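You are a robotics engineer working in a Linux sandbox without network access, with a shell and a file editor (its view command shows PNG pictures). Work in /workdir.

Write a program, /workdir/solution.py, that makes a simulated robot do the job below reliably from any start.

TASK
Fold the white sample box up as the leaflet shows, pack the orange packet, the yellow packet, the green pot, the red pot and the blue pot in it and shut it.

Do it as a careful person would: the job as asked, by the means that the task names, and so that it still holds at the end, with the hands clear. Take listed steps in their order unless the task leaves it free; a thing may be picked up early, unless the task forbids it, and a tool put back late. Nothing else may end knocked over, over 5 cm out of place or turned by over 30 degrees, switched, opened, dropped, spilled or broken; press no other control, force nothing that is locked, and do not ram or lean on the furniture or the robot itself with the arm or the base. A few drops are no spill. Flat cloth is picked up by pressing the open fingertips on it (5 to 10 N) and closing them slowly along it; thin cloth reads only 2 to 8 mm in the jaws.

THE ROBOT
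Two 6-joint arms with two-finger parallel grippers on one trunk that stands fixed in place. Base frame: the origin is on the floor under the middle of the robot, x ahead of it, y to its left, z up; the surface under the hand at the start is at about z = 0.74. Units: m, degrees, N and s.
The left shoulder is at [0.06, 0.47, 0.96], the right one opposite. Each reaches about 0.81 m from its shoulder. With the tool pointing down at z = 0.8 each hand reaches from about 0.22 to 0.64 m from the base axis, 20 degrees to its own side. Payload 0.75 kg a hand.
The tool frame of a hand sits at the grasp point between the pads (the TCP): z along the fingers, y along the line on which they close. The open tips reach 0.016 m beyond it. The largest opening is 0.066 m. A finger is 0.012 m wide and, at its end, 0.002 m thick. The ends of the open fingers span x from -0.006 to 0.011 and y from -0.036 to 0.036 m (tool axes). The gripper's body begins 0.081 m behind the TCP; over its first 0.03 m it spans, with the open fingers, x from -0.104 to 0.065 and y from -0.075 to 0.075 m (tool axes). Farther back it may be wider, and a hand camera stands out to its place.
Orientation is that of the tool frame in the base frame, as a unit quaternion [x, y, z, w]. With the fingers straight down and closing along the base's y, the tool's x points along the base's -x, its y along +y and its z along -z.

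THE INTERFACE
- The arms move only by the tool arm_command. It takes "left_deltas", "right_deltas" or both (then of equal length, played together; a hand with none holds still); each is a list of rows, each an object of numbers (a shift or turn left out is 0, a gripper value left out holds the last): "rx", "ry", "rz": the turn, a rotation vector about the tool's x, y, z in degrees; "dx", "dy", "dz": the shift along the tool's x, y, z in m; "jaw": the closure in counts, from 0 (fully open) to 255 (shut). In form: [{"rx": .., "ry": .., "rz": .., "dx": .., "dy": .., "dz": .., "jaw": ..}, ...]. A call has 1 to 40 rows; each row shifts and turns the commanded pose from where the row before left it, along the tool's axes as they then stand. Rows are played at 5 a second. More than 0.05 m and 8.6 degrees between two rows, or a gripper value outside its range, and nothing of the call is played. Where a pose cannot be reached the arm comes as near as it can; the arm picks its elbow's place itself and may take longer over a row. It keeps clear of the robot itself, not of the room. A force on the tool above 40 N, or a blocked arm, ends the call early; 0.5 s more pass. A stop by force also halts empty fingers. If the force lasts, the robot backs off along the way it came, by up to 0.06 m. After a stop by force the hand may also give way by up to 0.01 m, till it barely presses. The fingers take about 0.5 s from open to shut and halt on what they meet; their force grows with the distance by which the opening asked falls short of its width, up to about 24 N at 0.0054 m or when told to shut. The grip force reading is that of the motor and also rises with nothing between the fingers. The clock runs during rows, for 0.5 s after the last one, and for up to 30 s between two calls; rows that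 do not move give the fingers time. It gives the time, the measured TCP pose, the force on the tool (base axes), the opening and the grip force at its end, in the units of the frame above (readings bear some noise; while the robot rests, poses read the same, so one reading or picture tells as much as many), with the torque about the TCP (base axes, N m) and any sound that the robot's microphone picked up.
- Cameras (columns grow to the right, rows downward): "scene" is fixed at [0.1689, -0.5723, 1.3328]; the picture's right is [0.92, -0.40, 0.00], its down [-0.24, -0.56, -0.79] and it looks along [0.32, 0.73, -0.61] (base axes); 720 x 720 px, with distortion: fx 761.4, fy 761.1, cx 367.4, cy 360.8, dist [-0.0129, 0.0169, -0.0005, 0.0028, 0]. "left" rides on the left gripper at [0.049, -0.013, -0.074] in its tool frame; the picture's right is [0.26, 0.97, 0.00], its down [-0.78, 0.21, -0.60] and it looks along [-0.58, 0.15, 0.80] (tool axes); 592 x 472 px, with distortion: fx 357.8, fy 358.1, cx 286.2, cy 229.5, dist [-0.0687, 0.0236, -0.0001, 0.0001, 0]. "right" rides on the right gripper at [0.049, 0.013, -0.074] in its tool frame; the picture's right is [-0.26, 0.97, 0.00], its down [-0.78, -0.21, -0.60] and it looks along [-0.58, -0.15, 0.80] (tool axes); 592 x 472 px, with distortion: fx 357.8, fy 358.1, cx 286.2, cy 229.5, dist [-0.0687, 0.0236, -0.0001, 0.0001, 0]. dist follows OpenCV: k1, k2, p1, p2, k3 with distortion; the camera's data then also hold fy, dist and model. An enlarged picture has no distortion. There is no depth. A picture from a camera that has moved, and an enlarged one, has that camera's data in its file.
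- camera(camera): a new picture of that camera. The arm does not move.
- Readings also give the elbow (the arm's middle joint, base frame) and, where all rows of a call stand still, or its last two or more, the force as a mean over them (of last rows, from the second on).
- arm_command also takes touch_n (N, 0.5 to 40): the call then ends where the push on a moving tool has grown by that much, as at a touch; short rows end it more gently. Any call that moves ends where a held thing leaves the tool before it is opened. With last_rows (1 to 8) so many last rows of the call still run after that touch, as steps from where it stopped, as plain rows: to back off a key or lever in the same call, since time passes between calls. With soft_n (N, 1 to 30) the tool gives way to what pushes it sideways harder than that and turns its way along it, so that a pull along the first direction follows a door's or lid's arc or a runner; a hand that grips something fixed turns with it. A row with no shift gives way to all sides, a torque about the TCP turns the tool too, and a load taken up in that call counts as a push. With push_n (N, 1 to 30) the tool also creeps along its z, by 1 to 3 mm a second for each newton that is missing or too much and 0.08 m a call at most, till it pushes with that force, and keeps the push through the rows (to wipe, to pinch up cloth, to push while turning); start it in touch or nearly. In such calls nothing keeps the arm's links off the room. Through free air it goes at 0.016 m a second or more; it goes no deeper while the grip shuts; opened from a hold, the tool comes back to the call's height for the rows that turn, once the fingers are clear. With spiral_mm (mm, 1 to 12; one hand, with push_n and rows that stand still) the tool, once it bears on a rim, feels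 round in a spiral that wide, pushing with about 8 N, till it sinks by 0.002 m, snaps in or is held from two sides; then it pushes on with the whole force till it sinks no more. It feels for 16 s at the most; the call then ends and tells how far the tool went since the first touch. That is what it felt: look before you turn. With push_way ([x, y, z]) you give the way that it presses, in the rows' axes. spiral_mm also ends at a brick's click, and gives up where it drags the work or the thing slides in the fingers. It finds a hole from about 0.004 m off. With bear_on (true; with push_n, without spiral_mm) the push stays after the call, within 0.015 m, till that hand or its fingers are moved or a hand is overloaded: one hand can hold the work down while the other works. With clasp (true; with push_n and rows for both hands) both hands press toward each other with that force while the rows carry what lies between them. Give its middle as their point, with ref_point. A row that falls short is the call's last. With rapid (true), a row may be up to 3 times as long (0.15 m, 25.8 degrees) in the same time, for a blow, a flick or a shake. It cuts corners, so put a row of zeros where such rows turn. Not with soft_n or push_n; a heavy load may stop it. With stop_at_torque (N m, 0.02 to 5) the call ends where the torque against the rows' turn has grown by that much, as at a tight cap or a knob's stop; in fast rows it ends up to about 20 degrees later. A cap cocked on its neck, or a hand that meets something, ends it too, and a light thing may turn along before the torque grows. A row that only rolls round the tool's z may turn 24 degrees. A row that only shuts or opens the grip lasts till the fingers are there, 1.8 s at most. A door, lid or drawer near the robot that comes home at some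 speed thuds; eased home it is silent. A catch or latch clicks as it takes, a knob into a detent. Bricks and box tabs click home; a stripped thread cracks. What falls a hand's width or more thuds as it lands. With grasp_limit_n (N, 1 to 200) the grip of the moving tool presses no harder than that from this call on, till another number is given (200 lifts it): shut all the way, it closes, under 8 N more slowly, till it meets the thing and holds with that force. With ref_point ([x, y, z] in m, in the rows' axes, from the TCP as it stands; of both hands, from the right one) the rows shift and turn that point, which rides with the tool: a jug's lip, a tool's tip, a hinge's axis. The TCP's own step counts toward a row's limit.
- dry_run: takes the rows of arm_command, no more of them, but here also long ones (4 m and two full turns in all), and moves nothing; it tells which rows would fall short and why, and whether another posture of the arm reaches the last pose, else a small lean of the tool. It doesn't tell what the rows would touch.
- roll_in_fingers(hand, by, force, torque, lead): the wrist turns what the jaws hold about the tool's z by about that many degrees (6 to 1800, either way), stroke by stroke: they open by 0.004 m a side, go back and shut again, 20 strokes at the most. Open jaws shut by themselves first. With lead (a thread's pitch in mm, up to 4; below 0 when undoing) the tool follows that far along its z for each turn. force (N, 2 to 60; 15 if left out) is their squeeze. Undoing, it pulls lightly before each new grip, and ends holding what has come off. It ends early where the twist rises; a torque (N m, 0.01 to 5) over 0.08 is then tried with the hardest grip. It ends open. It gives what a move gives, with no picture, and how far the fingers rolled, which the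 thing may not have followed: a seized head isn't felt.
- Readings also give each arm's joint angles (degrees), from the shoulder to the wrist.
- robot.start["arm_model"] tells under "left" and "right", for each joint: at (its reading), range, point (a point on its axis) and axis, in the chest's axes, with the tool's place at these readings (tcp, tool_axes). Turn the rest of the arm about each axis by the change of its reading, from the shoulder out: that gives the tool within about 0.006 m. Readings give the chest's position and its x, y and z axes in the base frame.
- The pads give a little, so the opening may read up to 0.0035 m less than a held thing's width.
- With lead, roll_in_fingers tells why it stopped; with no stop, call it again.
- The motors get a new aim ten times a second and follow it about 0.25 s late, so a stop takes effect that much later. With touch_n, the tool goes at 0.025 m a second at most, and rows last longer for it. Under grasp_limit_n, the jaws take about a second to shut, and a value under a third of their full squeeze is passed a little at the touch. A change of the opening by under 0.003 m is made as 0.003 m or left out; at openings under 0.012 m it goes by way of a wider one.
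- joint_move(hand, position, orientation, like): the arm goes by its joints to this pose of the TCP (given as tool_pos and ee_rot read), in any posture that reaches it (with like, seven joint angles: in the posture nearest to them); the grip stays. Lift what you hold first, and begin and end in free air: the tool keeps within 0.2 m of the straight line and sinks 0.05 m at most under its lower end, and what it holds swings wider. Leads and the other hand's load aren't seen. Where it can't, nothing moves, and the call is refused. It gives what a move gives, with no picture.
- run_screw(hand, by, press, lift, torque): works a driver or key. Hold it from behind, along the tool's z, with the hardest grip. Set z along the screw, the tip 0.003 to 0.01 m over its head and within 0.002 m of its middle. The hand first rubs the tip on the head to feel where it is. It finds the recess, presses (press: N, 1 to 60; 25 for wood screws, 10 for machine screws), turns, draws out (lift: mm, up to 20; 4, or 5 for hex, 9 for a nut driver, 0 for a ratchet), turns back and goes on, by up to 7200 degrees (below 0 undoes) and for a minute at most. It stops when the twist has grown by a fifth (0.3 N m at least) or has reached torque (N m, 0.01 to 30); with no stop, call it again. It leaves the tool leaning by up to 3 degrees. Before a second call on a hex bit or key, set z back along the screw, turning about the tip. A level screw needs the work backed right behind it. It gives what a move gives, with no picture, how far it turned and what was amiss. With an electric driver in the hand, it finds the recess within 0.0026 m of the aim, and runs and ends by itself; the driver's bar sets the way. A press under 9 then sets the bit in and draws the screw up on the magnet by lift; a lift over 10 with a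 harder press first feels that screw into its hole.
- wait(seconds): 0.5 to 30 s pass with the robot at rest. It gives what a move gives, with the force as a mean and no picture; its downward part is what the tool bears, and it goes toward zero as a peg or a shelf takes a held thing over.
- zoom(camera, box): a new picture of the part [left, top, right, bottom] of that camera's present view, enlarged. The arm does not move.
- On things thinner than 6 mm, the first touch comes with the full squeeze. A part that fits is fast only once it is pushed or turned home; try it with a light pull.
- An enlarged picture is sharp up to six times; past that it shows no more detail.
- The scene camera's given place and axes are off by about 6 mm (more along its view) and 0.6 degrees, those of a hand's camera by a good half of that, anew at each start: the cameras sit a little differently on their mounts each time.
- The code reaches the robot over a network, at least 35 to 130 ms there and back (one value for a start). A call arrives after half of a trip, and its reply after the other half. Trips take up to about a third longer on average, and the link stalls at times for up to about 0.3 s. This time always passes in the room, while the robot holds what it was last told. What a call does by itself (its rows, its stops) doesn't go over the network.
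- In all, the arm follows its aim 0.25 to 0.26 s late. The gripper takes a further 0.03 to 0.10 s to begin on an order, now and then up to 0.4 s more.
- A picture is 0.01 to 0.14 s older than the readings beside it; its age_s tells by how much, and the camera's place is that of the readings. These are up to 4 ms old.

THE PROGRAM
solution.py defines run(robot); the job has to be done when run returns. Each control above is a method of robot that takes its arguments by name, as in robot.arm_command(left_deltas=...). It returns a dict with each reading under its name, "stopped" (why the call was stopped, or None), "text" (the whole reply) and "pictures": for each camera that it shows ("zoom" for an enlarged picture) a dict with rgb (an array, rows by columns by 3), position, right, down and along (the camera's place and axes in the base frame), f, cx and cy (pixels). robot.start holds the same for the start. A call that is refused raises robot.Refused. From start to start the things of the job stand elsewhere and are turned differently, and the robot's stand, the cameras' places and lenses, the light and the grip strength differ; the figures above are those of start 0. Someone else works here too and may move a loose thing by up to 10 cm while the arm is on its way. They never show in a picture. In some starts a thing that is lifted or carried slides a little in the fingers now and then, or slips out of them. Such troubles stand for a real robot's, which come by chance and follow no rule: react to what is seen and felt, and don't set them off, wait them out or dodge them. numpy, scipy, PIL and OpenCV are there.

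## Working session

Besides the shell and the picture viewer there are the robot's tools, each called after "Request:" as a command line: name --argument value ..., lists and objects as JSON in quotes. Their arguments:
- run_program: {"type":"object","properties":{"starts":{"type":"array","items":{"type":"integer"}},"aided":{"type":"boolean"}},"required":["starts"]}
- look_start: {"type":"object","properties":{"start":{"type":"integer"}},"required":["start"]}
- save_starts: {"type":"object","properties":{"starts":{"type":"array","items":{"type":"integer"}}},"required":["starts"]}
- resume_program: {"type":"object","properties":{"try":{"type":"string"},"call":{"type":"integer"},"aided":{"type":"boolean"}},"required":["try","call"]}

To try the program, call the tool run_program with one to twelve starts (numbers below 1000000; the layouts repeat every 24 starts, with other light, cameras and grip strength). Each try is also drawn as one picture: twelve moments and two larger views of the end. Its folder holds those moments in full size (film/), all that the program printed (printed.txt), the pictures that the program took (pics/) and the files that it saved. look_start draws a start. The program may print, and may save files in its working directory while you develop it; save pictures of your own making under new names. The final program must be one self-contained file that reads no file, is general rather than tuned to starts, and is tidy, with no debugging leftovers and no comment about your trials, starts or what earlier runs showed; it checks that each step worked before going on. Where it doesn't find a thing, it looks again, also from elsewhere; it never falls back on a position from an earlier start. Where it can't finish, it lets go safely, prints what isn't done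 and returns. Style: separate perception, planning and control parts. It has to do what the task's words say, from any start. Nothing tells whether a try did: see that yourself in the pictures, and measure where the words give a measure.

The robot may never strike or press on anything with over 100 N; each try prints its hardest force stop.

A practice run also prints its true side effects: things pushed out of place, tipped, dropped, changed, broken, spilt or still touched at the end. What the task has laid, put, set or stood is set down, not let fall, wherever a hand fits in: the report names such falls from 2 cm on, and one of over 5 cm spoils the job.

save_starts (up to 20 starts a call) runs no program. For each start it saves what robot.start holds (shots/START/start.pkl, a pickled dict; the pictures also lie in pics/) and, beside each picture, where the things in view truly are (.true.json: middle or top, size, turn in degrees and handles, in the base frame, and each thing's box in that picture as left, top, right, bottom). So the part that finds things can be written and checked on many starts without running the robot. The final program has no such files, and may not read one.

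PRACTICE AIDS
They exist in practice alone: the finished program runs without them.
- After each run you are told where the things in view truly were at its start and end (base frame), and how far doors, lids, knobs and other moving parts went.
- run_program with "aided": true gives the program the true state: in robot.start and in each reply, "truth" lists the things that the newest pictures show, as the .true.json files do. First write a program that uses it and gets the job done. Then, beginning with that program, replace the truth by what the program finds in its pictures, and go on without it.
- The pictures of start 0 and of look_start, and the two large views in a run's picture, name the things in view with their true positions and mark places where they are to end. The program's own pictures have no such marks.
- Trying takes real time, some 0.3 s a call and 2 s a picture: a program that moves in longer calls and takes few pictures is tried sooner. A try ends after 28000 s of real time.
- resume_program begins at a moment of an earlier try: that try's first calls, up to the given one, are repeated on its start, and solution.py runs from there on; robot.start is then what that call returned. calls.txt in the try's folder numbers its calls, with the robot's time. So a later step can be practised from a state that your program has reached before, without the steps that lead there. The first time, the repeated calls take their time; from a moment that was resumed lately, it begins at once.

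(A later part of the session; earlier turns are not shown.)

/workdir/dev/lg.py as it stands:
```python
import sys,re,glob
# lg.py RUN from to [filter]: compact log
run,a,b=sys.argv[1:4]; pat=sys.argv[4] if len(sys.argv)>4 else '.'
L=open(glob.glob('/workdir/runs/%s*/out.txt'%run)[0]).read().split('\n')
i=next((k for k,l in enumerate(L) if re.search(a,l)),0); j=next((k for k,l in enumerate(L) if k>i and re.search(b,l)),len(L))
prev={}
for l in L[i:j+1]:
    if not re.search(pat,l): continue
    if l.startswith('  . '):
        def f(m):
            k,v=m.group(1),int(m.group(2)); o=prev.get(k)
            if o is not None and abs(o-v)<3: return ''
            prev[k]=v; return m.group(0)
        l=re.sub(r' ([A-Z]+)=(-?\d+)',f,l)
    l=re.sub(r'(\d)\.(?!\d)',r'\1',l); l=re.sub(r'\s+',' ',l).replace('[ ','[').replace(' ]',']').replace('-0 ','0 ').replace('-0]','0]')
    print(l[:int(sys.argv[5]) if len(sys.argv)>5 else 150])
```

Request:
run_program --starts '[0,2,4,8,11,15,21]' --aided true

```text
start 0: the program ran to its end; ended at 2013 s after 1025 calls; force stops 0; side effects: none; picture: runs/078_start0/film.png
truly, at the start (base frame, m): white sample box middle [0.345, 0.124, 0.741], turned 168.0 degrees; orange packet middle [0.554, -0.001, 0.75], turned -91.0 degrees; white sample box inside top [0.345, 0.122, 0.743], turned 168.0 degrees; yellow packet middle [0.535, -0.083, 0.75], turned -55.0 degrees; green pot middle [0.55, 0.24, 0.75], turned -82.0 degrees; red pot middle [0.55, 0.158, 0.75], turned -102.0 degrees; blue pot middle [0.542, 0.08, 0.75], turned -84.0 degrees; white sample box wall top middle [0.374, 0.254, 0.741], turned to -0.0 degrees (shut 90.0, open 0.0); white sample box inner wall middle [0.38, 0.28, 0.741],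 turned to -0.0 degrees (shut 90.0, open 0.0); white sample box front wall middle [0.368, 0.227, 0.741], turned to -0.0 degrees (shut 90.0, open 0.0); white sample box right front ear middle [0.246, 0.256, 0.741], turned to -0.0 degrees (shut 90.0, open 0.0); white sample box lid middle [0.301, -0.077, 0.741], turned to 0.0 degrees (shut 90.0, open 0.0); white sample box lid flap middle [0.28, -0.171, 0.741], turned to 0.0 degrees (shut 90.0, open 0.0); white sample box right lid wing middle [0.188, -0.055, 0.741], turned to 0.0 degrees (shut 90.0, open 0.0); white sample box back wall middle [0.323, 0.021, 0.741], turned to -0.0 degrees (shut 90.0, open 0.0); white sample box right side middle [0.223, 0.151, 0.741], turned to 0.0 degrees (shut 90.0, open 0.0)
truly, at the end (base frame, m): white sample box middle [0.35, 0.086, 0.741], turned -179.0 degrees; upright grey clip middle [0.375, -0.396, 0.753], turned -90.0 degrees; upright grey clip middle [0.375, -0.36, 0.753], turned -90.0 degrees; upright grey clip middle [0.375, -0.432, 0.753], turned -90.0 degrees; upright grey clip middle [0.375, -0.468, 0.753], turned -90.0 degrees; white sample box wall top middle [0.348, 0.165, 0.789], turned to 92.2 degrees (shut 90.0, open 0.0); small red t-shirt middle [0.426, 0.555, 0.742], its own corners (two of the hem, then the upper outer ends) [[0.195, 0.388, 0.742], [0.195, 0.721, 0.742], [0.541, 0.807, 0.743], [0.541, 0.303, 0.743]], the middle of its top edge [0.629, 0.555, 0.742], 100% lying open; long sample strip middle [0.575, -0.36, 0.768], turned -90.0 degrees; white sample box lid flap middle [0.348, 0.156, 0.784], turned to 90.3 degrees (shut 90.0, open 0.0); short sample strip middle [0.562, -0.396, 0.762], turned -90.0 degrees; medium sample strip middle [0.567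, -0.432, 0.765], turned -90.0 degrees; white sample box front wall middle [0.348, 0.168, 0.766], turned to 89.4 degrees (shut 90.0, open 0.0); long sample strip middle [0.575, -0.468, 0.768], turned -90.0 degrees; white sample box inner wall middle [0.348, 0.161, 0.766], turned to 87.0 degrees (shut 90.0, open 0.0); white sample box lid middle [0.35, 0.079, 0.797], turned to 87.7 degrees (shut 90.0, open 0.0); white sample box right lid wing middle [0.253, 0.081, 0.778], turned to 92.3 degrees (shut 90.0, open 0.0)
truly, parts that move: white sample box wall top turns from 90 (shut) to 0 (open) degrees: -0 at the start, -0 to 101.8 on the way, 92.2 at the end; white sample box inner wall turns from 90 (shut) to 0 (open) degrees: -0 at the start, -1.2 to 109.8 on the way, 87 at the end; white sample box front wall turns from 90 (shut) to 0 (open) degrees: -0 at the start, -2 to 90.4 on the way, 89.4 at the end; white sample box right front ear turns from 90 (shut) to 0 (open) degrees: -0 at the start, -24.9 to 120.7 on the way, 89.6 at the end; white sample box lid turns from 90 (shut) to 0 (open) degrees: 0 at the start, -0.2 to 93.2 on the way, 87.7 at the end; white sample box lid flap turns from 90 (shut) to 0 (open) degrees: 0 at the start, 0 to 145.8 on the way, 90.3 at the end; white sample box right lid wing turns from 90 (shut) to 0 (open) degrees: 0 at the start, 0 to 156.7 on the way, 92.3 at the end; white sample box back wall turns from 90 (shut) to 0 (open) degrees: -0 at the start, -1.1 to 90.5 on the way, 87 at the end

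start 2: the program ran to its end; ended at 1477 s after 759 calls; force stops 3, the hardest at 54 N; side effects: sample box is still touched; sample box front is still touched; sample box roll is still touched; sample box inner is still touched; picture: runs/078_start2/film.png
truly, at the start (base frame, m): white sample box middle [0.305, -0.082, 0.741], turned 160.0 degrees; orange packet middle [0.512, -0.099, 0.75], turned -108.0 degrees; white sample box inside top [0.304, -0.083, 0.743], turned 160.0 degrees; yellow packet middle [0.551, -0.215, 0.75], turned -93.0 degrees; green pot middle [0.468, 0.169, 0.75], turned -109.0 degrees; red pot middle [0.519, 0.085, 0.75], turned -78.0 degrees; blue pot middle [0.529, 0.011, 0.75], turned -77.0 degrees; white sample box inner wall middle [0.359, 0.069, 0.741], turned to 0.0 degrees (shut 90.0, open 0.0); white sample box wall top middle [0.35, 0.043, 0.741], turned to -0.0 degrees (shut 90.0, open 0.0); white sample box front wall middle [0.34, 0.018, 0.741], turned to -0.0 degrees (shut 90.0, open 0.0); white sample box right front ear middle [0.223, 0.062, 0.741], turned to -0.0 degrees (shut 90.0, open 0.0); white sample box left front ear middle [0.459, -0.023, 0.741], turned to -0.0 degrees (shut 90.0, open 0.0); white sample box right side middle [0.186, -0.039, 0.741], turned to 0.0 degrees (shut 90.0, open 0.0); white sample box left back ear middle [0.387, -0.223, 0.741], turned to 0.0 degrees (shut 90.0, open 0.0); white sample box left side middle [0.423, -0.124, 0.741], turned to 0.0 degrees (shut 90.0, open 0.0); white sample box back wall middle [0.269, -0.181, 0.741], turned to -0.0 degrees (shut 90.0, open 0.0)
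truly, at the end (base frame, m): white sample box middle [0.34, -0.012, 0.755], turned -178.0 degrees; orange packet middle [0.545, -0.097, 0.75], turned -122.0 degrees; white sample box inside top [0.341, -0.014, 0.757], turned -178.0 degrees; yellow packet middle [0.551, -0.215, 0.75], turned -93.0 degrees; green pot middle [0.518, 0.166, 0.75], turned -109.0 degrees; red pot middle [0.561, 0.077, 0.75], turned -78.0 degrees; blue pot middle [0.549, 0.013, 0.75], turned -62.0 degrees; white sample box front wall middle [0.337, 0.073, 0.793], turned to 70.2 degrees (shut 90.0, open 0.0); white sample box inner wall middle [0.338, 0.054, 0.82], turned to 102.9 degrees (shut 90.0, open 0.0); white sample box wall top middle [0.337, 0.077, 0.82], turned to 5.2 degrees (shut 90.0, open 0.0); white sample box back wall middle [0.345, -0.116, 0.742], turned to 9.8 degrees (shut 90.0, open 0.0); white sample box left front ear middle [0.413, 0.065, 0.796], turned to 86.0 degrees (shut 90.0, open 0.0); white sample box right front ear middle [0.262, 0.06, 0.796], turned to 85.9 degrees (shut 90.0, open 0.0); white sample box left back ear middle [0.421, -0.091, 0.769], turned to 89.1 degrees (shut 90.0, open 0.0); white sample box right back ear middle [0.266, -0.096, 0.769], turned to 90.4 degrees (shut 90.0, open 0.0); white sample box left side middle [0.445, -0.012, 0.779], turned to 82.5 degrees (shut 90.0, open 0.0)
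truly, parts that move: white sample box inner wall turns from 90 (shut) to 0 (open) degrees: 0 at the start, -1.2 to 118.1 on the way, 102.9 at the end; white sample box wall top turns from 90 (shut) to 0 (open) degrees: -0 at the start, -0 to 101.6 on the way, 5.2 at the end; white sample box front wall turns from 90 (shut) to 0 (open) degrees: -0 at the start, -0.1 to 87.4 on the way, 70.2 at the end; white sample box right front ear turns from 90 (shut) to 0 (open) degrees: -0 at the start, -6 to 121.4 on the way, 85.9 at the end; white sample box left front ear turns from 90 (shut) to 0 (open) degrees: -0 at the start, -9 to 127.5 on the way, 86 at the end; white sample box right side turns from 90 (shut) to 0 (open) degrees: 0 at the start, 0 to 137.4 on the way, 81.4 at the end; white sample box left back ear turns from 90 (shut) to 0 (open) degrees: 0 at the start, -8.9 to 149.9 on the way, 89.1 at the end; white sample box left side turns from 90 (shut) to 0 (open) degrees: 0 at the start, 0 to 137.7 on the way, 82.5 at the end

start 4: the program ran to its end; ended at 1781 s after 916 calls; force stops 0; side effects: none; picture: runs/078_start4/film.png
truly, at the start (base frame, m): white sample box middle [0.407, 0.135, 0.741], turned 162.0 degrees; orange packet middle [0.571, -0.043, 0.75], turned -13.0 degrees; white sample box inside top [0.407, 0.133, 0.743], turned 162.0 degrees; yellow packet middle [0.535, -0.114, 0.75], turned 151.0 degrees; green pot middle [0.6, 0.24, 0.75], turned -82.0 degrees; red pot middle [0.6, 0.158, 0.75], turned -102.0 degrees; blue pot middle [0.596, 0.036, 0.75], turned -91.0 degrees; white sample box lid middle [0.344, -0.062, 0.741], turned to 0.0 degrees (shut 90.0, open 0.0); white sample box inner wall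 middle [0.456, 0.287, 0.741], turned to -0.0 degrees (shut 90.0, open 0.0); white sample box wall top middle [0.448, 0.261, 0.741], turned to -0.0 degrees (shut 90.0, open 0.0); white sample box back wall middle [0.375, 0.034, 0.741], turned to -0.0 degrees (shut 90.0, open 0.0); white sample box lid flap middle [0.315, -0.153, 0.741], turned to 0.0 degrees (shut 90.0, open 0.0); white sample box front wall middle [0.44, 0.235, 0.741], turned to -0.0 degrees (shut 90.0, open 0.0); white sample box right lid wing middle [0.233, -0.029, 0.741], turned to 0.0 degrees (shut 90.0, open 0.0); white sample box left lid wing middle [0.453, -0.1, 0.741], turned to 0.0 degrees (shut 90.0, open 0.0); white sample box right front ear middle [0.321, 0.275, 0.741], turned to -0.0 degrees (shut 90.0, open 0.0)
truly, at the end (base frame, m): white sample box middle [0.347, 0.089, 0.741], turned -179.0 degrees; upright grey clip middle [0.425, -0.396, 0.753], turned -90.0 degrees; upright grey clip middle [0.425, -0.36, 0.753], turned -90.0 degrees; upright grey clip middle [0.425, -0.432, 0.753], turned -90.0 degrees; upright grey clip middle [0.425, -0.468, 0.753], turned -90.0 degrees; white sample box wall top middle [0.346, 0.167, 0.789], turned to 91.4 degrees (shut 90.0, open 0.0); white sample box front wall middle [0.346, 0.17, 0.766], turned to 89.4 degrees (shut 90.0, open 0.0); small red t-shirt middle [0.476, 0.555, 0.742], its own corners (two of the hem, then the upper outer ends) [[0.245, 0.388, 0.742], [0.245, 0.721, 0.742], [0.591, 0.807, 0.743], [0.591, 0.303, 0.743]], the middle of its top edge [0.679, 0.555, 0.742], 100% lying open; white sample box inner wall middle [0.346, 0.163, 0.766], turned to 87.8 degrees (shut 90.0, open 0.0); white sample box lid flap middle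 [0.346, 0.16, 0.763], turned to 87.7 degrees (shut 90.0, open 0.0); long sample strip middle [0.625, -0.36, 0.768], turned -90.0 degrees; short sample strip middle [0.612, -0.396, 0.762], turned -90.0 degrees; medium sample strip middle [0.617, -0.432, 0.765], turned -90.0 degrees; long sample strip middle [0.625, -0.468, 0.768], turned -90.0 degrees; white sample box lid middle [0.347, 0.084, 0.786], turned to 92.4 degrees (shut 90.0, open 0.0); white sample box right lid wing middle [0.251, 0.085, 0.768], turned to 93.0 degrees (shut 90.0, open 0.0)
truly, parts that move: white sample box lid turns from 90 (shut) to 0 (open) degrees: 0 at the start, -0.2 to 92.5 on the way, 92.4 at the end; white sample box inner wall turns from 90 (shut) to 0 (open) degrees: -0 at the start, -1.1 to 109.6 on the way, 87.8 at the end; white sample box wall top turns from 90 (shut) to 0 (open) degrees: -0 at the start, -0 to 101.1 on the way, 91.4 at the end; white sample box back wall turns from 90 (shut) to 0 (open) degrees: -0 at the start, -1.2 to 90.5 on the way, 90 at the end; white sample box lid flap turns from 90 (shut) to 0 (open) degrees: 0 at the start, 0 to 143.7 on the way, 87.7 at the end; white sample box front wall turns from 90 (shut) to 0 (open) degrees: -0 at the start, -0.1 to 90.5 on the way, 89.4 at the end; white sample box right lid wing turns from 90 (shut) to 0 (open) degrees: 0 at the start, 0 to 158.3 on the way, 93 at the end; white sample box left lid wing turns from 90 (shut) to 0 (open) degrees: 0 at the start, 0 to 155.9 on the way, 90.3 at the end

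start 8: the program ran to its end; ended at 2044 s after 985 calls; force stops 5, the hardest at 52 N; side effects: sample box roll is still touched; sample box lid is still touched; sb strips does not stay where it was left; sb clips does not stay where it was left; sb studs does not stay where it was left; sample box does not stay where it was left; picture: runs/078_start8/film.png
truly, at the start (base frame, m): white sample box middle [0.357, 0.143, 0.741], turned -177.0 degrees; orange packet middle [0.496, -0.207, 0.75], turned -1.0 degrees; white sample box inside top [0.357, 0.141, 0.743], turned -177.0 degrees; yellow packet middle [0.554, -0.109, 0.75], turned -95.0 degrees; green pot middle [0.546, 0.238, 0.75], turned -71.0 degrees; red pot middle [0.55, 0.158, 0.75], turned -102.0 degrees; blue pot middle [0.553, 0.045, 0.75], turned -86.0 degrees; white sample box left front ear middle [0.476, 0.257, 0.741], turned to -0.0 degrees (shut 90.0, open 0.0); white sample box front wall middle [0.351, 0.249, 0.741], turned to -0.0 degrees (shut 90.0, open 0.0); white sample box wall top middle [0.35, 0.276, 0.741], turned to -0.0 degrees (shut 90.0, open 0.0); white sample box inner wall middle [0.348, 0.303, 0.741], turned to -0.0 degrees (shut 90.0, open 0.0); white sample box left side middle [0.483, 0.15, 0.741], turned to 0.0 degrees (shut 90.0, open 0.0); white sample box lid middle [0.369, -0.063, 0.741], turned to 0.0 degrees (shut 90.0, open 0.0); white sample box lid flap middle [0.374, -0.159, 0.741], turned to 0.0 degrees (shut 90.0, open 0.0); white sample box right lid wing middle [0.253, -0.073, 0.741], turned to 0.0 degrees (shut 90.0, open 0.0); white sample box right front ear middle [0.226, 0.243, 0.741], turned to -0.0 degrees (shut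 90.0, open 0.0)
truly, at the end (base frame, m): white sample box middle [0.36, 0.125, 0.751], turned -179.0 degrees; green pot middle [0.299, 0.147, 0.76], turned -38.0 degrees; white sample box wall top middle [0.359, 0.209, 0.789], turned to 92.4 degrees (shut 90.0, open 0.0); white sample box front wall middle [0.359, 0.209, 0.765], turned to 89.4 degrees (shut 90.0, open 0.0); white sample box lid middle [0.36, 0.082, 0.863], turned to 60.2 degrees (shut 90.0, open 0.0); white sample box inner wall middle [0.359, 0.202, 0.766], turned to 86.7 degrees (shut 90.0, open 0.0); white sample box lid flap middle [0.359, 0.15, 0.906], turned to 85.1 degrees (shut 90.0, open 0.0); white sample box left lid wing middle [0.458, 0.099, 0.852], turned to 85.9 degrees (shut 90.0, open 0.0); white sample box right lid wing middle [0.262, 0.097, 0.852], turned to 86.8 degrees (shut 90.0, open 0.0); white sample box back wall middle [0.361, 0.037, 0.784], turned to 66.1 degrees (shut 90.0, open 0.0); white sample box right side middle [0.258, 0.127, 0.775], turned to 89.5 degrees (shut 90.0, open 0.0); white sample box left side middle [0.461, 0.129, 0.775], turned to 89.5 degrees (shut 90.0, open 0.0); leaflet middle [0.697, 0.107, 0.873], turned -91.0 degrees; small red t-shirt middle [0.426, 0.555, 0.742], its own corners (two of the hem, then the upper outer ends) [[0.195, 0.388, 0.742], [0.195, 0.721, 0.742], [0.541, 0.807, 0.743], [0.541, 0.303, 0.743]], the middle of its top edge [0.629, 0.555, 0.742], 100% lying open
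truly, parts that move: white sample box left front ear turns from 90 (shut) to 0 (open) degrees: -0 at the start, -5.6 to 120 on the way, 89.6 at the end; white sample box front wall turns from 90 (shut) to 0 (open) degrees: -0 at the start, -0.1 to 89.9 on the way, 89.4 at the end; white sample box wall top turns from 90 (shut) to 0 (open) degrees: -0 at the start, -0 to 100.9 on the way, 92.4 at the end; white sample box inner wall turns from 90 (shut) to 0 (open) degrees: -0 at the start, -1.1 to 109.1 on the way, 86.7 at the end; white sample box left side turns from 90 (shut) to 0 (open) degrees: 0 at the start, 0 to 137.2 on the way, 89.5 at the end; white sample box lid turns from 90 (shut) to 0 (open) degrees: 0 at the start, -0.2 to 94.2 on the way, 60.2 at the end; white sample box lid flap turns from 90 (shut) to 0 (open) degrees: 0 at the start, 0 to 146.8 on the way, 85.1 at the end; white sample box right lid wing turns from 90 (shut) to 0 (open) degrees: 0 at the start, 0 to 153.3 on the way, 86.8 at the end

start 11: the program ran to its end; ended at 1943 s after 990 calls; force stops 1, the hardest at 40 N; side effects: none; picture: runs/078_start11/film.png
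truly, at the start (base frame, m): white sample box middle [0.409, 0.186, 0.741], turned 147.0 degrees; orange packet middle [0.573, 0.002, 0.75], turned -102.0 degrees; white sample box inside top [0.408, 0.184, 0.743], turned 147.0 degrees; yellow packet middle [0.614, -0.086, 0.75], turned 14.0 degrees; green pot middle [0.633, 0.3, 0.75], turned -56.0 degrees; red pot middle [0.65, 0.208, 0.75], turned -102.0 degrees; blue pot middle [0.621, 0.125, 0.75], turned 23.0 degrees; white sample box left lid wing middle [0.393, -0.053, 0.741], turned to 0.0 degrees (shut 90.0, open 0.0); white sample box front wall middle [0.466, 0.275, 0.741], turned to -0.0 degrees (shut 90.0, open 0.0); white sample box wall top middle [0.481, 0.298, 0.741], turned to -0.0 degrees (shut 90.0, open 0.0); white sample box lid flap middle [0.245, -0.068, 0.741], turned to 0.0 degrees (shut 90.0, open 0.0); white sample box inner wall middle [0.496, 0.32, 0.741], turned to -0.0 degrees (shut 90.0, open 0.0); white sample box lid middle [0.297, 0.012, 0.741], turned to -0.0 degrees (shut 90.0, open 0.0); white sample box right front ear middle [0.362, 0.344, 0.741], turned to -0.0 degrees (shut 90.0, open 0.0); white sample box right side middle [0.303, 0.254, 0.741], turned to 0.0 degrees (shut 90.0, open 0.0); white sample box left back ear middle [0.458, 0.029, 0.741], turned to 0.0 degrees (shut 90.0, open 0.0)
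truly, at the end (base frame, m): white sample box middle [0.351, 0.089, 0.741], turned -179.0 degrees; upright grey clip middle [0.475, -0.382, 0.753], turned -90.0 degrees; upright grey clip middle [0.475, -0.346, 0.753], turned -90.0 degrees; upright grey clip middle [0.475, -0.418, 0.753], turned -90.0 degrees; upright grey clip middle [0.475, -0.31, 0.753], turned -90.0 degrees; white sample box wall top middle [0.35, 0.167, 0.79], turned to 86.4 degrees (shut 90.0, open 0.0); white sample box front wall middle [0.35, 0.17, 0.766], turned to 89.4 degrees (shut 90.0, open 0.0); white sample box inner wall middle [0.35, 0.163, 0.766], turned to 92.7 degrees (shut 90.0, open 0.0); white sample box lid flap middle [0.35, 0.159, 0.764], turned to 85.0 degrees (shut 90.0, open 0.0); small red t-shirt middle [0.526, 0.605, 0.742], its own corners (two of the hem, then the upper outer ends) [[0.294, 0.439, 0.742], [0.294, 0.772, 0.742], [0.641, 0.858, 0.743], [0.641, 0.353, 0.743]], the middle of its top edge [0.729, 0.605, 0.742], 100% lying open; white sample box lid middle [0.351, 0.081, 0.787], turned to 94.7 degrees (shut 90.0, open 0.0); white sample box right side middle [0.249, 0.087, 0.766], turned to 89.6 degrees (shut 90.0, open 0.0); medium sample strip middle [0.667, -0.382, 0.765], turned -90.0 degrees; white sample box right lid wing middle [0.255, 0.083, 0.768], turned to 93.1 degrees (shut 90.0, open 0.0); short sample strip middle [0.662, -0.346, 0.762], turned -90.0 degrees; long sample strip middle [0.675, -0.418, 0.768], turned -90.0 degrees
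truly, parts that move: white sample box left lid wing turns from 90 (shut) to 0 (open) degrees: 0 at the start, 0 to 150.5 on the way, 89.6 at the end; white sample box front wall turns from 90 (shut) to 0 (open) degrees: -0 at the start, -0.1 to 90 on the way, 89.4 at the end; white sample box wall top turns from 90 (shut) to 0 (open) degrees: -0 at the start, -0 to 101.5 on the way, 86.4 at the end; white sample box lid flap turns from 90 (shut) to 0 (open) degrees: 0 at the start, 0 to 143.2 on the way, 85 at the end; white sample box inner wall turns from 90 (shut) to 0 (open) degrees: -0 at the start, -1.2 to 110.3 on the way, 92.7 at the end; white sample box lid turns from 90 (shut) to 0 (open) degrees: -0 at the start, -0.2 to 94.9 on the way, 94.7 at the end; white sample box right front ear turns from 90 (shut) to 0 (open) degrees: -0 at the start, -26.5 to 122.8 on the way, 89.6 at the end; white sample box right side turns from 90 (shut) to 0 (open) degrees: 0 at the start, 0 to 146.2 on the way, 89.6 at the end

start 15: the program ran to its end; ended at 2991 s after 1839 calls; force stops 0; side effects: none; picture: runs/078_start15/film.png
truly, at the start (base frame, m): white sample box middle [0.404, 0.111, 0.741], turned -176.0 degrees; orange packet middle [0.591, -0.24, 0.75], turned 126.0 degrees; white sample box inside top [0.404, 0.11, 0.743], turned -176.0 degrees; yellow packet middle [0.606, -0.146, 0.75], turned -86.0 degrees; green pot middle [0.603, 0.191, 0.75], turned -89.0 degrees; red pot middle [0.599, 0.117, 0.75], turned -7.0 degrees; blue pot middle [0.6, 0.026, 0.75], turned -86.0 degrees; white sample box front wall middle [0.397, 0.217, 0.741], turned to -0.0 degrees (shut 90.0, open 0.0); white sample box wall top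 middle [0.395, 0.244, 0.741], turned to -0.0 degrees (shut 90.0, open 0.0); white sample box inner wall middle [0.393, 0.271, 0.741], turned to -0.0 degrees (shut 90.0, open 0.0); white sample box right side middle [0.278, 0.103, 0.741], turned to 0.0 degrees (shut 90.0, open 0.0); white sample box left front ear middle [0.522, 0.227, 0.741], turned to -0.0 degrees (shut 90.0, open 0.0); white sample box left side middle [0.529, 0.119, 0.741], turned to 0.0 degrees (shut 90.0, open 0.0); white sample box back wall middle [0.411, 0.006, 0.741], turned to -0.0 degrees (shut 90.0, open 0.0); white sample box right lid wing middle [0.302, -0.105, 0.741], turned to 0.0 degrees (shut 90.0, open 0.0); white sample box right back ear middle [0.285, -0.002, 0.741], turned to 0.0 degrees (shut 90.0, open 0.0)
truly, at the end (base frame, m): white sample box middle [0.35, 0.092, 0.741], turned 180.0 degrees; yellow packet middle [0.383, 0.056, 0.753], turned 0.0 degrees; red pot middle [0.404, 0.114, 0.753], turned 20.0 degrees; blue pot middle [0.6, 0.026, 0.75], turned -86.0 degrees; white sample box left side middle [0.452, 0.092, 0.766], turned to 89.2 degrees (shut 90.0, open 0.0); white sample box wall top middle [0.35, 0.171, 0.789], turned to 90.7 degrees (shut 90.0, open 0.0); white sample box left back ear middle [0.425, 0.012, 0.766], turned to 86.7 degrees (shut 90.0, open 0.0); white sample box inner wall middle [0.35, 0.167, 0.766], turned to 88.5 degrees (shut 90.0, open 0.0); white sample box front wall middle [0.35, 0.174, 0.766], turned to 89.4 degrees (shut 90.0, open 0.0); white sample box back wall middle [0.35, -0.013, 0.742], turned to 0.0 degrees (shut 90.0, open 0.0); leaflet middle [0.747, 0.035, 0.873], turned -91.0 degrees; white sample box right side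 middle [0.248, 0.093, 0.766], turned to 89.2 degrees (shut 90.0, open 0.0); upright grey clip middle [0.425, -0.41, 0.753], turned -90.0 degrees; white sample box left lid wing middle [0.446, -0.117, 0.76], turned to 91.1 degrees (shut 90.0, open 0.0); upright grey clip middle [0.425, -0.446, 0.753], turned -90.0 degrees; upright grey clip middle [0.425, -0.482, 0.753], turned -90.0 degrees
truly, parts that move: white sample box front wall turns from 90 (shut) to 0 (open) degrees: -0 at the start, -0.1 to 90.5 on the way, 89.4 at the end; white sample box wall top turns from 90 (shut) to 0 (open) degrees: -0 at the start, -0 to 101.4 on the way, 90.7 at the end; white sample box inner wall turns from 90 (shut) to 0 (open) degrees: -0 at the start, -1.2 to 109.7 on the way, 88.5 at the end; white sample box right side turns from 90 (shut) to 0 (open) degrees: 0 at the start, 0 to 137.2 on the way, 89.2 at the end; white sample box left front ear turns from 90 (shut) to 0 (open) degrees: -0 at the start, -23.2 to 122.4 on the way, 89.6 at the end; white sample box left side turns from 90 (shut) to 0 (open) degrees: 0 at the start, 0 to 144.9 on the way, 89.2 at the end; white sample box back wall turns from 90 (shut) to 0 (open) degrees: -0 at the start, -1.1 to 3.3 on the way, 0 at the end; white sample box right lid wing turns from 90 (shut) to 0 (open) degrees: 0 at the start, 0 to 159.6 on the way, 94.4 at the end

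start 21: the program ran to its end; ended at 1972 s after 1020 calls; force stops 1, the hardest at 45 N; side effects: none; picture: runs/078_start21/film.png
truly, at the start (base frame, m): white sample box middle [0.311, -0.069, 0.741], turned 144.0 degrees; orange packet middle [0.505, -0.167, 0.75], turned 13.0 degrees; white sample box inside top [0.31, -0.07, 0.743], turned 144.0 degrees; yellow packet middle [0.526, -0.285, 0.75], turned 125.0 degrees; green pot middle [0.504, 0.138, 0.75], turned -106.0 degrees; red pot middle [0.541, 0.044, 0.75], turned -96.0 degrees; blue pot middle [0.553, -0.097, 0.75], turned -89.0 degrees; white sample box left back ear middle [0.35, -0.228, 0.741], turned to 0.0 degrees (shut 90.0, open 0.0); white sample box left lid wing middle [0.28, -0.306, 0.741], turned to 0.0 degrees (shut 90.0, open 0.0); white sample box back wall middle [0.249, -0.154, 0.741], turned to -0.0 degrees (shut 90.0, open 0.0); white sample box left side middle [0.412, -0.143, 0.741], turned to 0.0 degrees (shut 90.0, open 0.0); white sample box lid middle [0.189, -0.235, 0.741], turned to -0.0 degrees (shut 90.0, open 0.0); white sample box right front ear middle [0.273, 0.092, 0.741], turned to -0.0 degrees (shut 90.0, open 0.0); white sample box right side middle [0.21, 0.006, 0.741], turned to 0.0 degrees (shut 90.0, open 0.0); white sample box front wall middle [0.374, 0.017, 0.741], turned to -0.0 degrees (shut 90.0, open 0.0); white sample box wall top middle [0.39, 0.039, 0.741], turned to -0.0 degrees (shut 90.0, open 0.0)
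truly, at the end (base frame, m): white sample box middle [0.348, 0.011, 0.741], turned -180.0 degrees; upright grey clip middle [0.375, -0.46, 0.753], turned -90.0 degrees; upright grey clip middle [0.375, -0.496, 0.753], turned -90.0 degrees; small red t-shirt middle [0.426, 0.455, 0.742], its own corners (two of the hem, then the upper outer ends) [[0.195, 0.288, 0.742], [0.195, 0.621, 0.742], [0.541, 0.707, 0.743], [0.541, 0.203, 0.743]], the middle of its top edge [0.629, 0.455, 0.742], 100% lying open; upright grey clip middle [0.375, -0.532, 0.753], turned -90.0 degrees; upright grey clip middle [0.375, -0.568, 0.753], turned -90.0 degrees; long sample strip middle [0.575, -0.46, 0.768], turned -90.0 degrees; short sample strip middle [0.562, -0.496, 0.762], turned -90.0 degrees; medium sample strip middle [0.567, -0.532, 0.765], turned -90.0 degrees; white sample box wall top middle [0.348, 0.089, 0.789], turned to 92.8 degrees (shut 90.0, open 0.0); long sample strip middle [0.575, -0.568, 0.768], turned -90.0 degrees; white sample box front wall middle [0.348, 0.093, 0.766], turned to 89.4 degrees (shut 90.0, open 0.0); white sample box back wall middle [0.349, -0.072, 0.766], turned to 87.5 degrees (shut 90.0, open 0.0); white sample box inner wall middle [0.348, 0.085, 0.766], turned to 86.3 degrees (shut 90.0, open 0.0); white sample box right back ear middle [0.274, -0.068, 0.766], turned to 89.4 degrees (shut 90.0, open 0.0)
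truly, parts that move: white sample box left back ear turns from 90 (shut) to 0 (open) degrees: 0 at the start, -17.7 to 146.1 on the way, 89.4 at the end; white sample box left lid wing turns from 90 (shut) to 0 (open) degrees: 0 at the start, 0 to 158.9 on the way, 93.1 at the end; white sample box back wall turns from 90 (shut) to 0 (open) degrees: -0 at the start, -1.1 to 90.5 on the way, 87.5 at the end; white sample box left side turns from 90 (shut) to 0 (open) degrees: 0 at the start, 0 to 142.9 on the way, 89.6 at the end; white sample box lid turns from 90 (shut) to 0 (open) degrees: -0 at the start, -0.2 to 94.7 on the way, 94.5 at the end; white sample box right front ear turns from 90 (shut) to 0 (open) degrees: -0 at the start, -2.7 to 125 on the way, 89.6 at the end; white sample box right side turns from 90 (shut) to 0 (open) degrees: 0 at the start, 0 to 135.8 on the way, 89.6 at the end; white sample box front wall turns from 90 (shut) to 0 (open) degrees: -0 at the start, -0.1 to 90.5 on the way, 89.4 at the end
```

```bash
cd /workdir; for s in 0 2 4 8 11 15 21; do echo "--- $s"; grep -E "DONE|SETBACK|Stopped|folded|Error" runs/078_start$s/out.txt | sed 's/== DONE //; s/ real.*//; s/ t [0-9]*//; s/call //' | cut -c1-120 | tr '\n' ';'; echo; done
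```

```text
--- 0
survey 36;fold_far_side 155;make_room 212;fold_near_side 281;fold_back_ears 367;fold_front_ears 428;lock_front 545;fold_lid_edges 795;draw_near 809;pack 960;shut 1025;The box is folded, packed and shut.;
--- 2
survey 36;fold_far_side 106;SETBACK 208 the fingers missed the card;make_room 212;fold_near_side 312;fold_back_ears 385;fold_front_ears 432;SETBACK 541 stopped in row 8 (left hand): the arm was blocked; the commanded pose is now the measured one;SETBACK 592 stopped in row 8 (left hand): the arm was blocked; the commanded pose is now the measured one;SETBACK 649 stopped in row 8 (right hand): the force on the tool passed its limit at 46 N (the readings are from after t;SETBACK 703 stopped in row 2 (right hand): the force on the tool passed its limit at 54 N (the readings are from after t;SETBACK 759 stopped in row 8 (right hand): the force on the tool passed its limit at 44 N (the readings are from after t;    if DEV['setbacks']>DEV.get('most',5): raise RuntimeError('enough');RuntimeError: enough;
--- 4
survey 36;fold_far_side 119;make_room 153;fold_near_side 210;fold_back_ears 319;fold_front_ears 384;SETBACK 492 it found no way there; nothing moved;lock_front 501;fold_lid_edges 689;draw_near 705;pack 856;shut 916;The box is folded, packed and shut.;
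--- 8
survey 36;fold_far_side 115;make_room 155;SETBACK 204 stopped in row 18 (left hand): the force on the tool passed its limit at 43 N (the readings are from after t;fold_near_side 225;fold_back_ears 303;fold_front_ears 358;lock_front 469;fold_lid_edges 730;draw_near 745;pack 853;SETBACK 915 the box is not clearly seen;SETBACK 934 stopped in row 8 (left hand): the force on the tool passed its limit at 52 N (the readings are from after th;SETBACK 951 stopped in row 8 (left hand): the force on the tool passed its limit at 49 N (the readings are from after th;SETBACK 968 stopped in row 8 (left hand): the force on the tool passed its limit at 48 N (the readings are from after th;SETBACK 985 stopped in row 8 (left hand): the force on the tool passed its limit at 50 N (the readings are from after th;    if DEV['setbacks']>DEV.get('most',5): raise RuntimeError('enough');RuntimeError: enough;
--- 11
survey 36;fold_far_side 201;make_room 217;fold_near_side 272;fold_back_ears 350;fold_front_ears 407;SETBACK 517 stopped in row 2 (right hand): the force on the tool passed its limit at 40 N (the readings are from after t;lock_front 534;fold_lid_edges 719;draw_near 737;pack 877;SETBACK 971 the box is not clearly seen;SETBACK 981 the box is not clearly seen;shut 990;The box is folded, packed and shut.;
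--- 15
survey 36;fold_far_side 123;make_room 135;fold_near_side 188;fold_back_ears 268;fold_front_ears 326;SETBACK 443 it found no way there; nothing moved;lock_front 452;fold_lid_edges 629;draw_near 645;SETBACK 908 the items do not all get into the box;SETBACK 1136 the items do not all get into the box;SETBACK 1373 the items do not all get into the box;SETBACK 1601 the items do not all get into the box;SETBACK 1839 the items do not all get into the box;    if DEV['setbacks']>DEV.get('most',5): raise RuntimeError('enough');RuntimeError: enough;
--- 21
survey 36;fold_far_side 129;make_room 224;fold_near_side 283;fold_back_ears 344;fold_front_ears 386;SETBACK 495 stopped in row 4 (right hand): the force on the tool passed its limit at 45 N (the readings are from after t;SETBACK 557 it found no way there; nothing moved;lock_front 566;fold_lid_edges 750;draw_near 765;pack 883;shut 1020;The box is folded, packed and shut.;
```

```bash
cd /workdir; python3 dev/lg.py 078_start2/../078_start2 'DONE fold_front' 'SETBACK 592' . 170 2>/dev/null || python3 - <<'E'
import subprocess
E
```

```text
== DONE fold_front_ears call 432 t 800 real 781
LOOK 040 l m433 327 0.93 [383 15 1] err [-0.3 0.7 -0.1] 
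 . B o0.8 l tip [-6.3 -0.4 4.1] miss [-1 0 0] F [-2 -4 27] w65.7 g0 EFF=69 ENF=70 SF=75 SN=79 EFB=90 ENB=91 @379,14,2,1
 . close o0.8 l tip [-4.7 -0.3 3.6] miss [-3 0 -1] F [3 0 24] w64.0 g5 @379,15,2,1
 . close o0.9 l tip [-4.4 -0.3 3.6] miss [-3 0 -1] F [2 0 27] w61.7 g6 @379,16,2,1
 . close o1.2 l tip [-4.2 -0.1 3.7] miss [-3 0 -1] F [1 0 25] w58.4 g9 @379,16,1,1
 . close o1.4 l tip [-4.2 -0.3 3.6] miss [-5 0 -1] F [4 1 32] w58.4 g16 @379,16,2,1
 . nip o3.2 l tip [-4 -0.2 3.8] miss [0 0 0] F [1 0 30] w58.1 g15 WT=2 @379,16,2,1
 . roll14 o16.7 l tip [-4.2 -0.2 3.9] miss [0 0 0] F [2 0 27] w57.4 g15 IW=10 WT=10 @379,16,1,1
 . roll24 o26.6 l tip [-4.3 -0.2 4.6] miss [0 0 -1] F [6 3 27] w56.8 g7 IW=14 WT=17 @379,16,1,1
LOOK 041 l m454 326 0.93 [383 17 1] err [0 0.4 0.2] *WT=2(3)
 . B o0.9 l tip [-5.6 -0.8 3.7] miss [-1 1 0] F [-1 -3 25] w64.7 g1 WT=3 @379,16,2,1
 . close o1.0 l tip [-5.6 -0.9 3.6] miss [-3 0 0] F [2 0 27] w64.7 g0 @379,16,2,1
 . close o1.3 l tip [-5.2 -0.5 3.7] miss [-1 0 0] F [0 -2 26] w60.1 g2 @379,17,2,1
 . close o1.8 l tip [-4.9 -0.6 3.7] miss [-3 0 -1] F [1 0 27] w58.1 g7 @379,17,2,1
 . close o1.8 l tip [-4.9 -0.7 3.6] miss [-4 0 0] F [4 0 30] w57.8 g15 @379,17,2,1
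 . nip o2.8 l tip [-4.7 -0.6 3.5] miss [0 0 0] F [0 -2 27] w57.8 g15 @379,17,2,1
 . roll14 o16.8 l tip [-4.7 -0.6 4.1] miss [0 0 -1] F [4 1 29] w57.1 g16 IW=8 WT=12 @379,17,2,1
 . roll24 o25.9 l tip [-4.9 -0.5 4.3] miss [0 0 -1] F [3 1 26] w56.1 g7 IW=13 WT=18 @379,17,2,1
LOOK 042 l m473 327 0.93 [383 17 1] err [0 0.5 0.2] *WT=3(5)
 . pinch o2.3 l tip [-8.4 0.9 3.7] miss [0 -1 -1] F [3 1 27] w61.1 g8 WT=5 @379,17,2,1
 . roll46 o43.6 l tip [-7.2 0.8 4.7] miss [0 -1 0] F [5 3 24] w54.8 g3 WT=44 @379,17,2,1
LOOK 043 l m489 331 0.92 [383 17 1] err [-0.2 0.5 0.1] *WT=21(21)
 . pin r tip [0.4 -45.6 3.3] miss [0 1 1] F [6 6 24] w0.0 g25 @379,16,1,1
 . pinch l tip [67.3 0.9 35.4] miss [1 -1 3] F [-4 -4 -1] w2.0 g32 IW=4 WT=30 FW=14 @378,15,1,1
 . bend l tip [21.8 0.4 48.2] miss [2 0 -1] F [6 5 3] w1.7 g32 IW=11 WT=92 FW=27 EFF=73 SF=71 @378,15,1,1
LOOK 044 l m506 425 0.77 [381 16 1] err [-0.5 0.7 0.2] *FW=34(34) *WT=50(50)
LOOK 045 l m506 780 0.82 [381 15 1] err [-0.2 0.5 0.2] *FW=34(34) *WT=50(-)
 . push l tip [-2 -2.3 72.5] miss [-3 2 -1] F [4 3 3] w50.8 g0 WT=72 IW=4 FW=60 EFF=78 ENF=78 @377,15,1,1
 . press l tip [-13.8 -2.4 52.9] miss [-2 2 -1] F [1 -1 16] w52.1 g5 WT=101 IW=9 EFF=96 ENF=92 SF=89 @377,15,1,1
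 . press l tip [-11.6 -2.4 53] miss [-4 2 2] F [0 -3 4] w51.2 g1 FW=57 EFF=93 ENF=89 @377,14,1,1
 . -25,55 l tip [-20.8 -4.2 53.7] miss [-5 4 2] F [8 3 6] w46.5 g10 FW=62 EFF=99 ENF=95 @377,14,1,1
 . -32,55 l tip [-26.5 -6 53.7] miss [-7 6 2] F [14 2 -1] w51.8 g20 FW=52 EFF=87 ENF=87 @378,13,2,1 tilt1
 . -32,50 l tip [-28.6 -5.8 48.3] miss [-6 6 4] F [13 1 3] w50.2 g27 IW=15 EFF=91 ENF=91 @378,13,1,1
 . -32,42 l tip [-31 -6.3 40.9] miss [-5 6 3] F [15 -4 2] w47.9 g27 WT=98 @378,12,1,1
 . -31,32 l tip [-35.1 -6.3 34.1] miss [-1 6 0] F [13 -1 9] w46.9 g31 IW=30 FW=60 WT=85 EFF=118 ENF=118 @378,12,1,1
 . -31,21 l tip [-39.3 -6.1 28] miss [2 6 -5] F [17 2 16] w46.2 g29 IW=44 FW=70 WT=72 EFF=124 SF=92 @378,12,1,1
 . squeeze l tip [-9.5 1.8 17.4] miss [6 -2 5] F [-10 -7 -2] w45.2 g26 IW=50 WT=64 ENF=88 @373,15,2,3
 . squeeze l tip [-7.4 8.7 8.2] miss [4 -9 14] F [-14 -7 -7] w37.6 g28 tab[-41 33.3]FW=82 IW=93 WT=31 EFF=89 SF=86 @367,23,3,3 tilt1
 . squeeze l tip [-7 7.3 8.2] miss [4 -7 14] F [-13 -7 -8] w37.3 g30 tab[-40.8 32.9]FW=83 IW=96 WT=28 @367,23,3,2 tilt1
 TEXT 541 ['stopped in row 8 (left hand): the arm was blocked; the commanded pose is now the measured one']
SETBACK 541 stopped in row 8 (left hand): the arm was blocked; the commanded pose is now the measured one
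LOOK 046 l m546 136 0.39 LOST [363 52 3] err [-2.2 24.7 0.2] FW=89(47) WT=74(44) IW=105(55) SF=89(79) EFF=90(77) SN=89(82) ENF=90(79)
LOOK 047 l m546 105 0.44 LOST [356 55 3] err [-8.7 27.6 0.1] FW=89(47) WT=74(44) IW=105(55) SF=90(79) EFF=90(77) SN=89(82) ENF=90(79)
LOOK 048 l m546 166 0.44 LOST [360 57 3] err [-4.9 29.3 0.1] FW=89(47) WT=74(44) IW=105(55) SF=90(79) EFF=89(77) SN=87(82) ENF=90(79)
LOOK 049 l m552 361 0.91 [366 28 3] err [0.5 0.6 0] ?FW=47(47) ?WT=32(44) ?IW=47(55) ENF=74(79)
LOOK 050 l m552 632 0.93 [365 28 3] err [-0.1 0.3 0.1] *FW=47(47) *WT=33(44) *IW=66(55) ENF=74(79)
 . pin r tip [0.4 -45.5 2.8] miss [0 0 1] F [2 3 27] w0.0 g22 SF=79 SN=82 FW=47 IW=55 EFF=77 @361,27,1,3
 . push l tip [-5.7 0 71.6] miss [1 0 1] F [2 3 2] w51.5 g0 WT=44 ENF=79 @361,27,1,3
 . press l tip [-19.5 1 52.9] miss [4 -1 0] F [-6 -2 10] w53.1 g5 tab[-24.9 52]IW=65 WT=54 FW=56 EFF=92 ENF=87 SF=88 @361,27,1,3
 . press l tip [-15 3.1 51.8] miss [0 -3 3] F [-2 -2 0] w51.5 g1 tab[-24.7 50.6]WT=56 IW=65 @361,27,1,3
 . -25,55 l tip [-20 0.8 50.5] miss [-5 -1 4] F [8 5 5] w45.5 g3 tab[-28.3 49.1]IW=65 FW=59 EFF=95 ENF=90 @361,27,1,3
 . -32,55 l tip [-30.5 -0.4 52.4] miss [-1 0 2] F [10 5 -6] w46.2 g5 FW=86 IW=56 EFF=90 SF=84 @361,26,1,2
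 . -32,50 l tip [-31.5 -3 46.5] miss [0 3 3] F [6 0 -5] w43.2 g4 @361,26,1,2
 . -32,42 l tip [-31.4 -2.7 37.8] miss [0 3 4] F [3 -3 -4] w38.0 g4 tab[-44.8 26.2]WT=59 IW=67 @361,25,1,2
 . -31,32 l tip [-32.3 -2.6 30.1] miss [1 2 2] F [9 2 6] w35.3 g3 tab[-40.2 19.2]IW=74 WT=62 @361,25,1,2
 . -31,21 l tip [-33.9 -2.5 21.5] miss [3 2 0] F [9 2 6] w35.0 g3 tab[-36.3 14.3]IW=75 WT=68 SF=87 @361,25,1,2
 . squeeze l tip [-8.2 10.3 14] miss [5 -10 8] F [-13 -3 -16] w34.7 g28 tab[-36.5 22]IW=101 WT=35 BW=2 @354,34,5,1 tilt2
 . squeeze l tip [-9.2 9.8 14.1] miss [6 -10 8] F [-13 -5 -15] w34.0 g29 tab[-35.5 21.6]IW=103 @355,32,5,1 tilt2
 . squeeze l tip [-9.9 8.6 14.3] miss [7 -9 8] F [-14 -5 -16] w33.7 g28 tab[-35 21.3]IW=107 WT=32 @355,32,5,1 tilt2
 TEXT 592 ['stopped in row 8 (left hand): the arm was blocked; the commanded pose is now the measured one']
SETBACK 592 stopped in row 8 (left hand): the arm was blocked; the commanded pose is now the measured one
```

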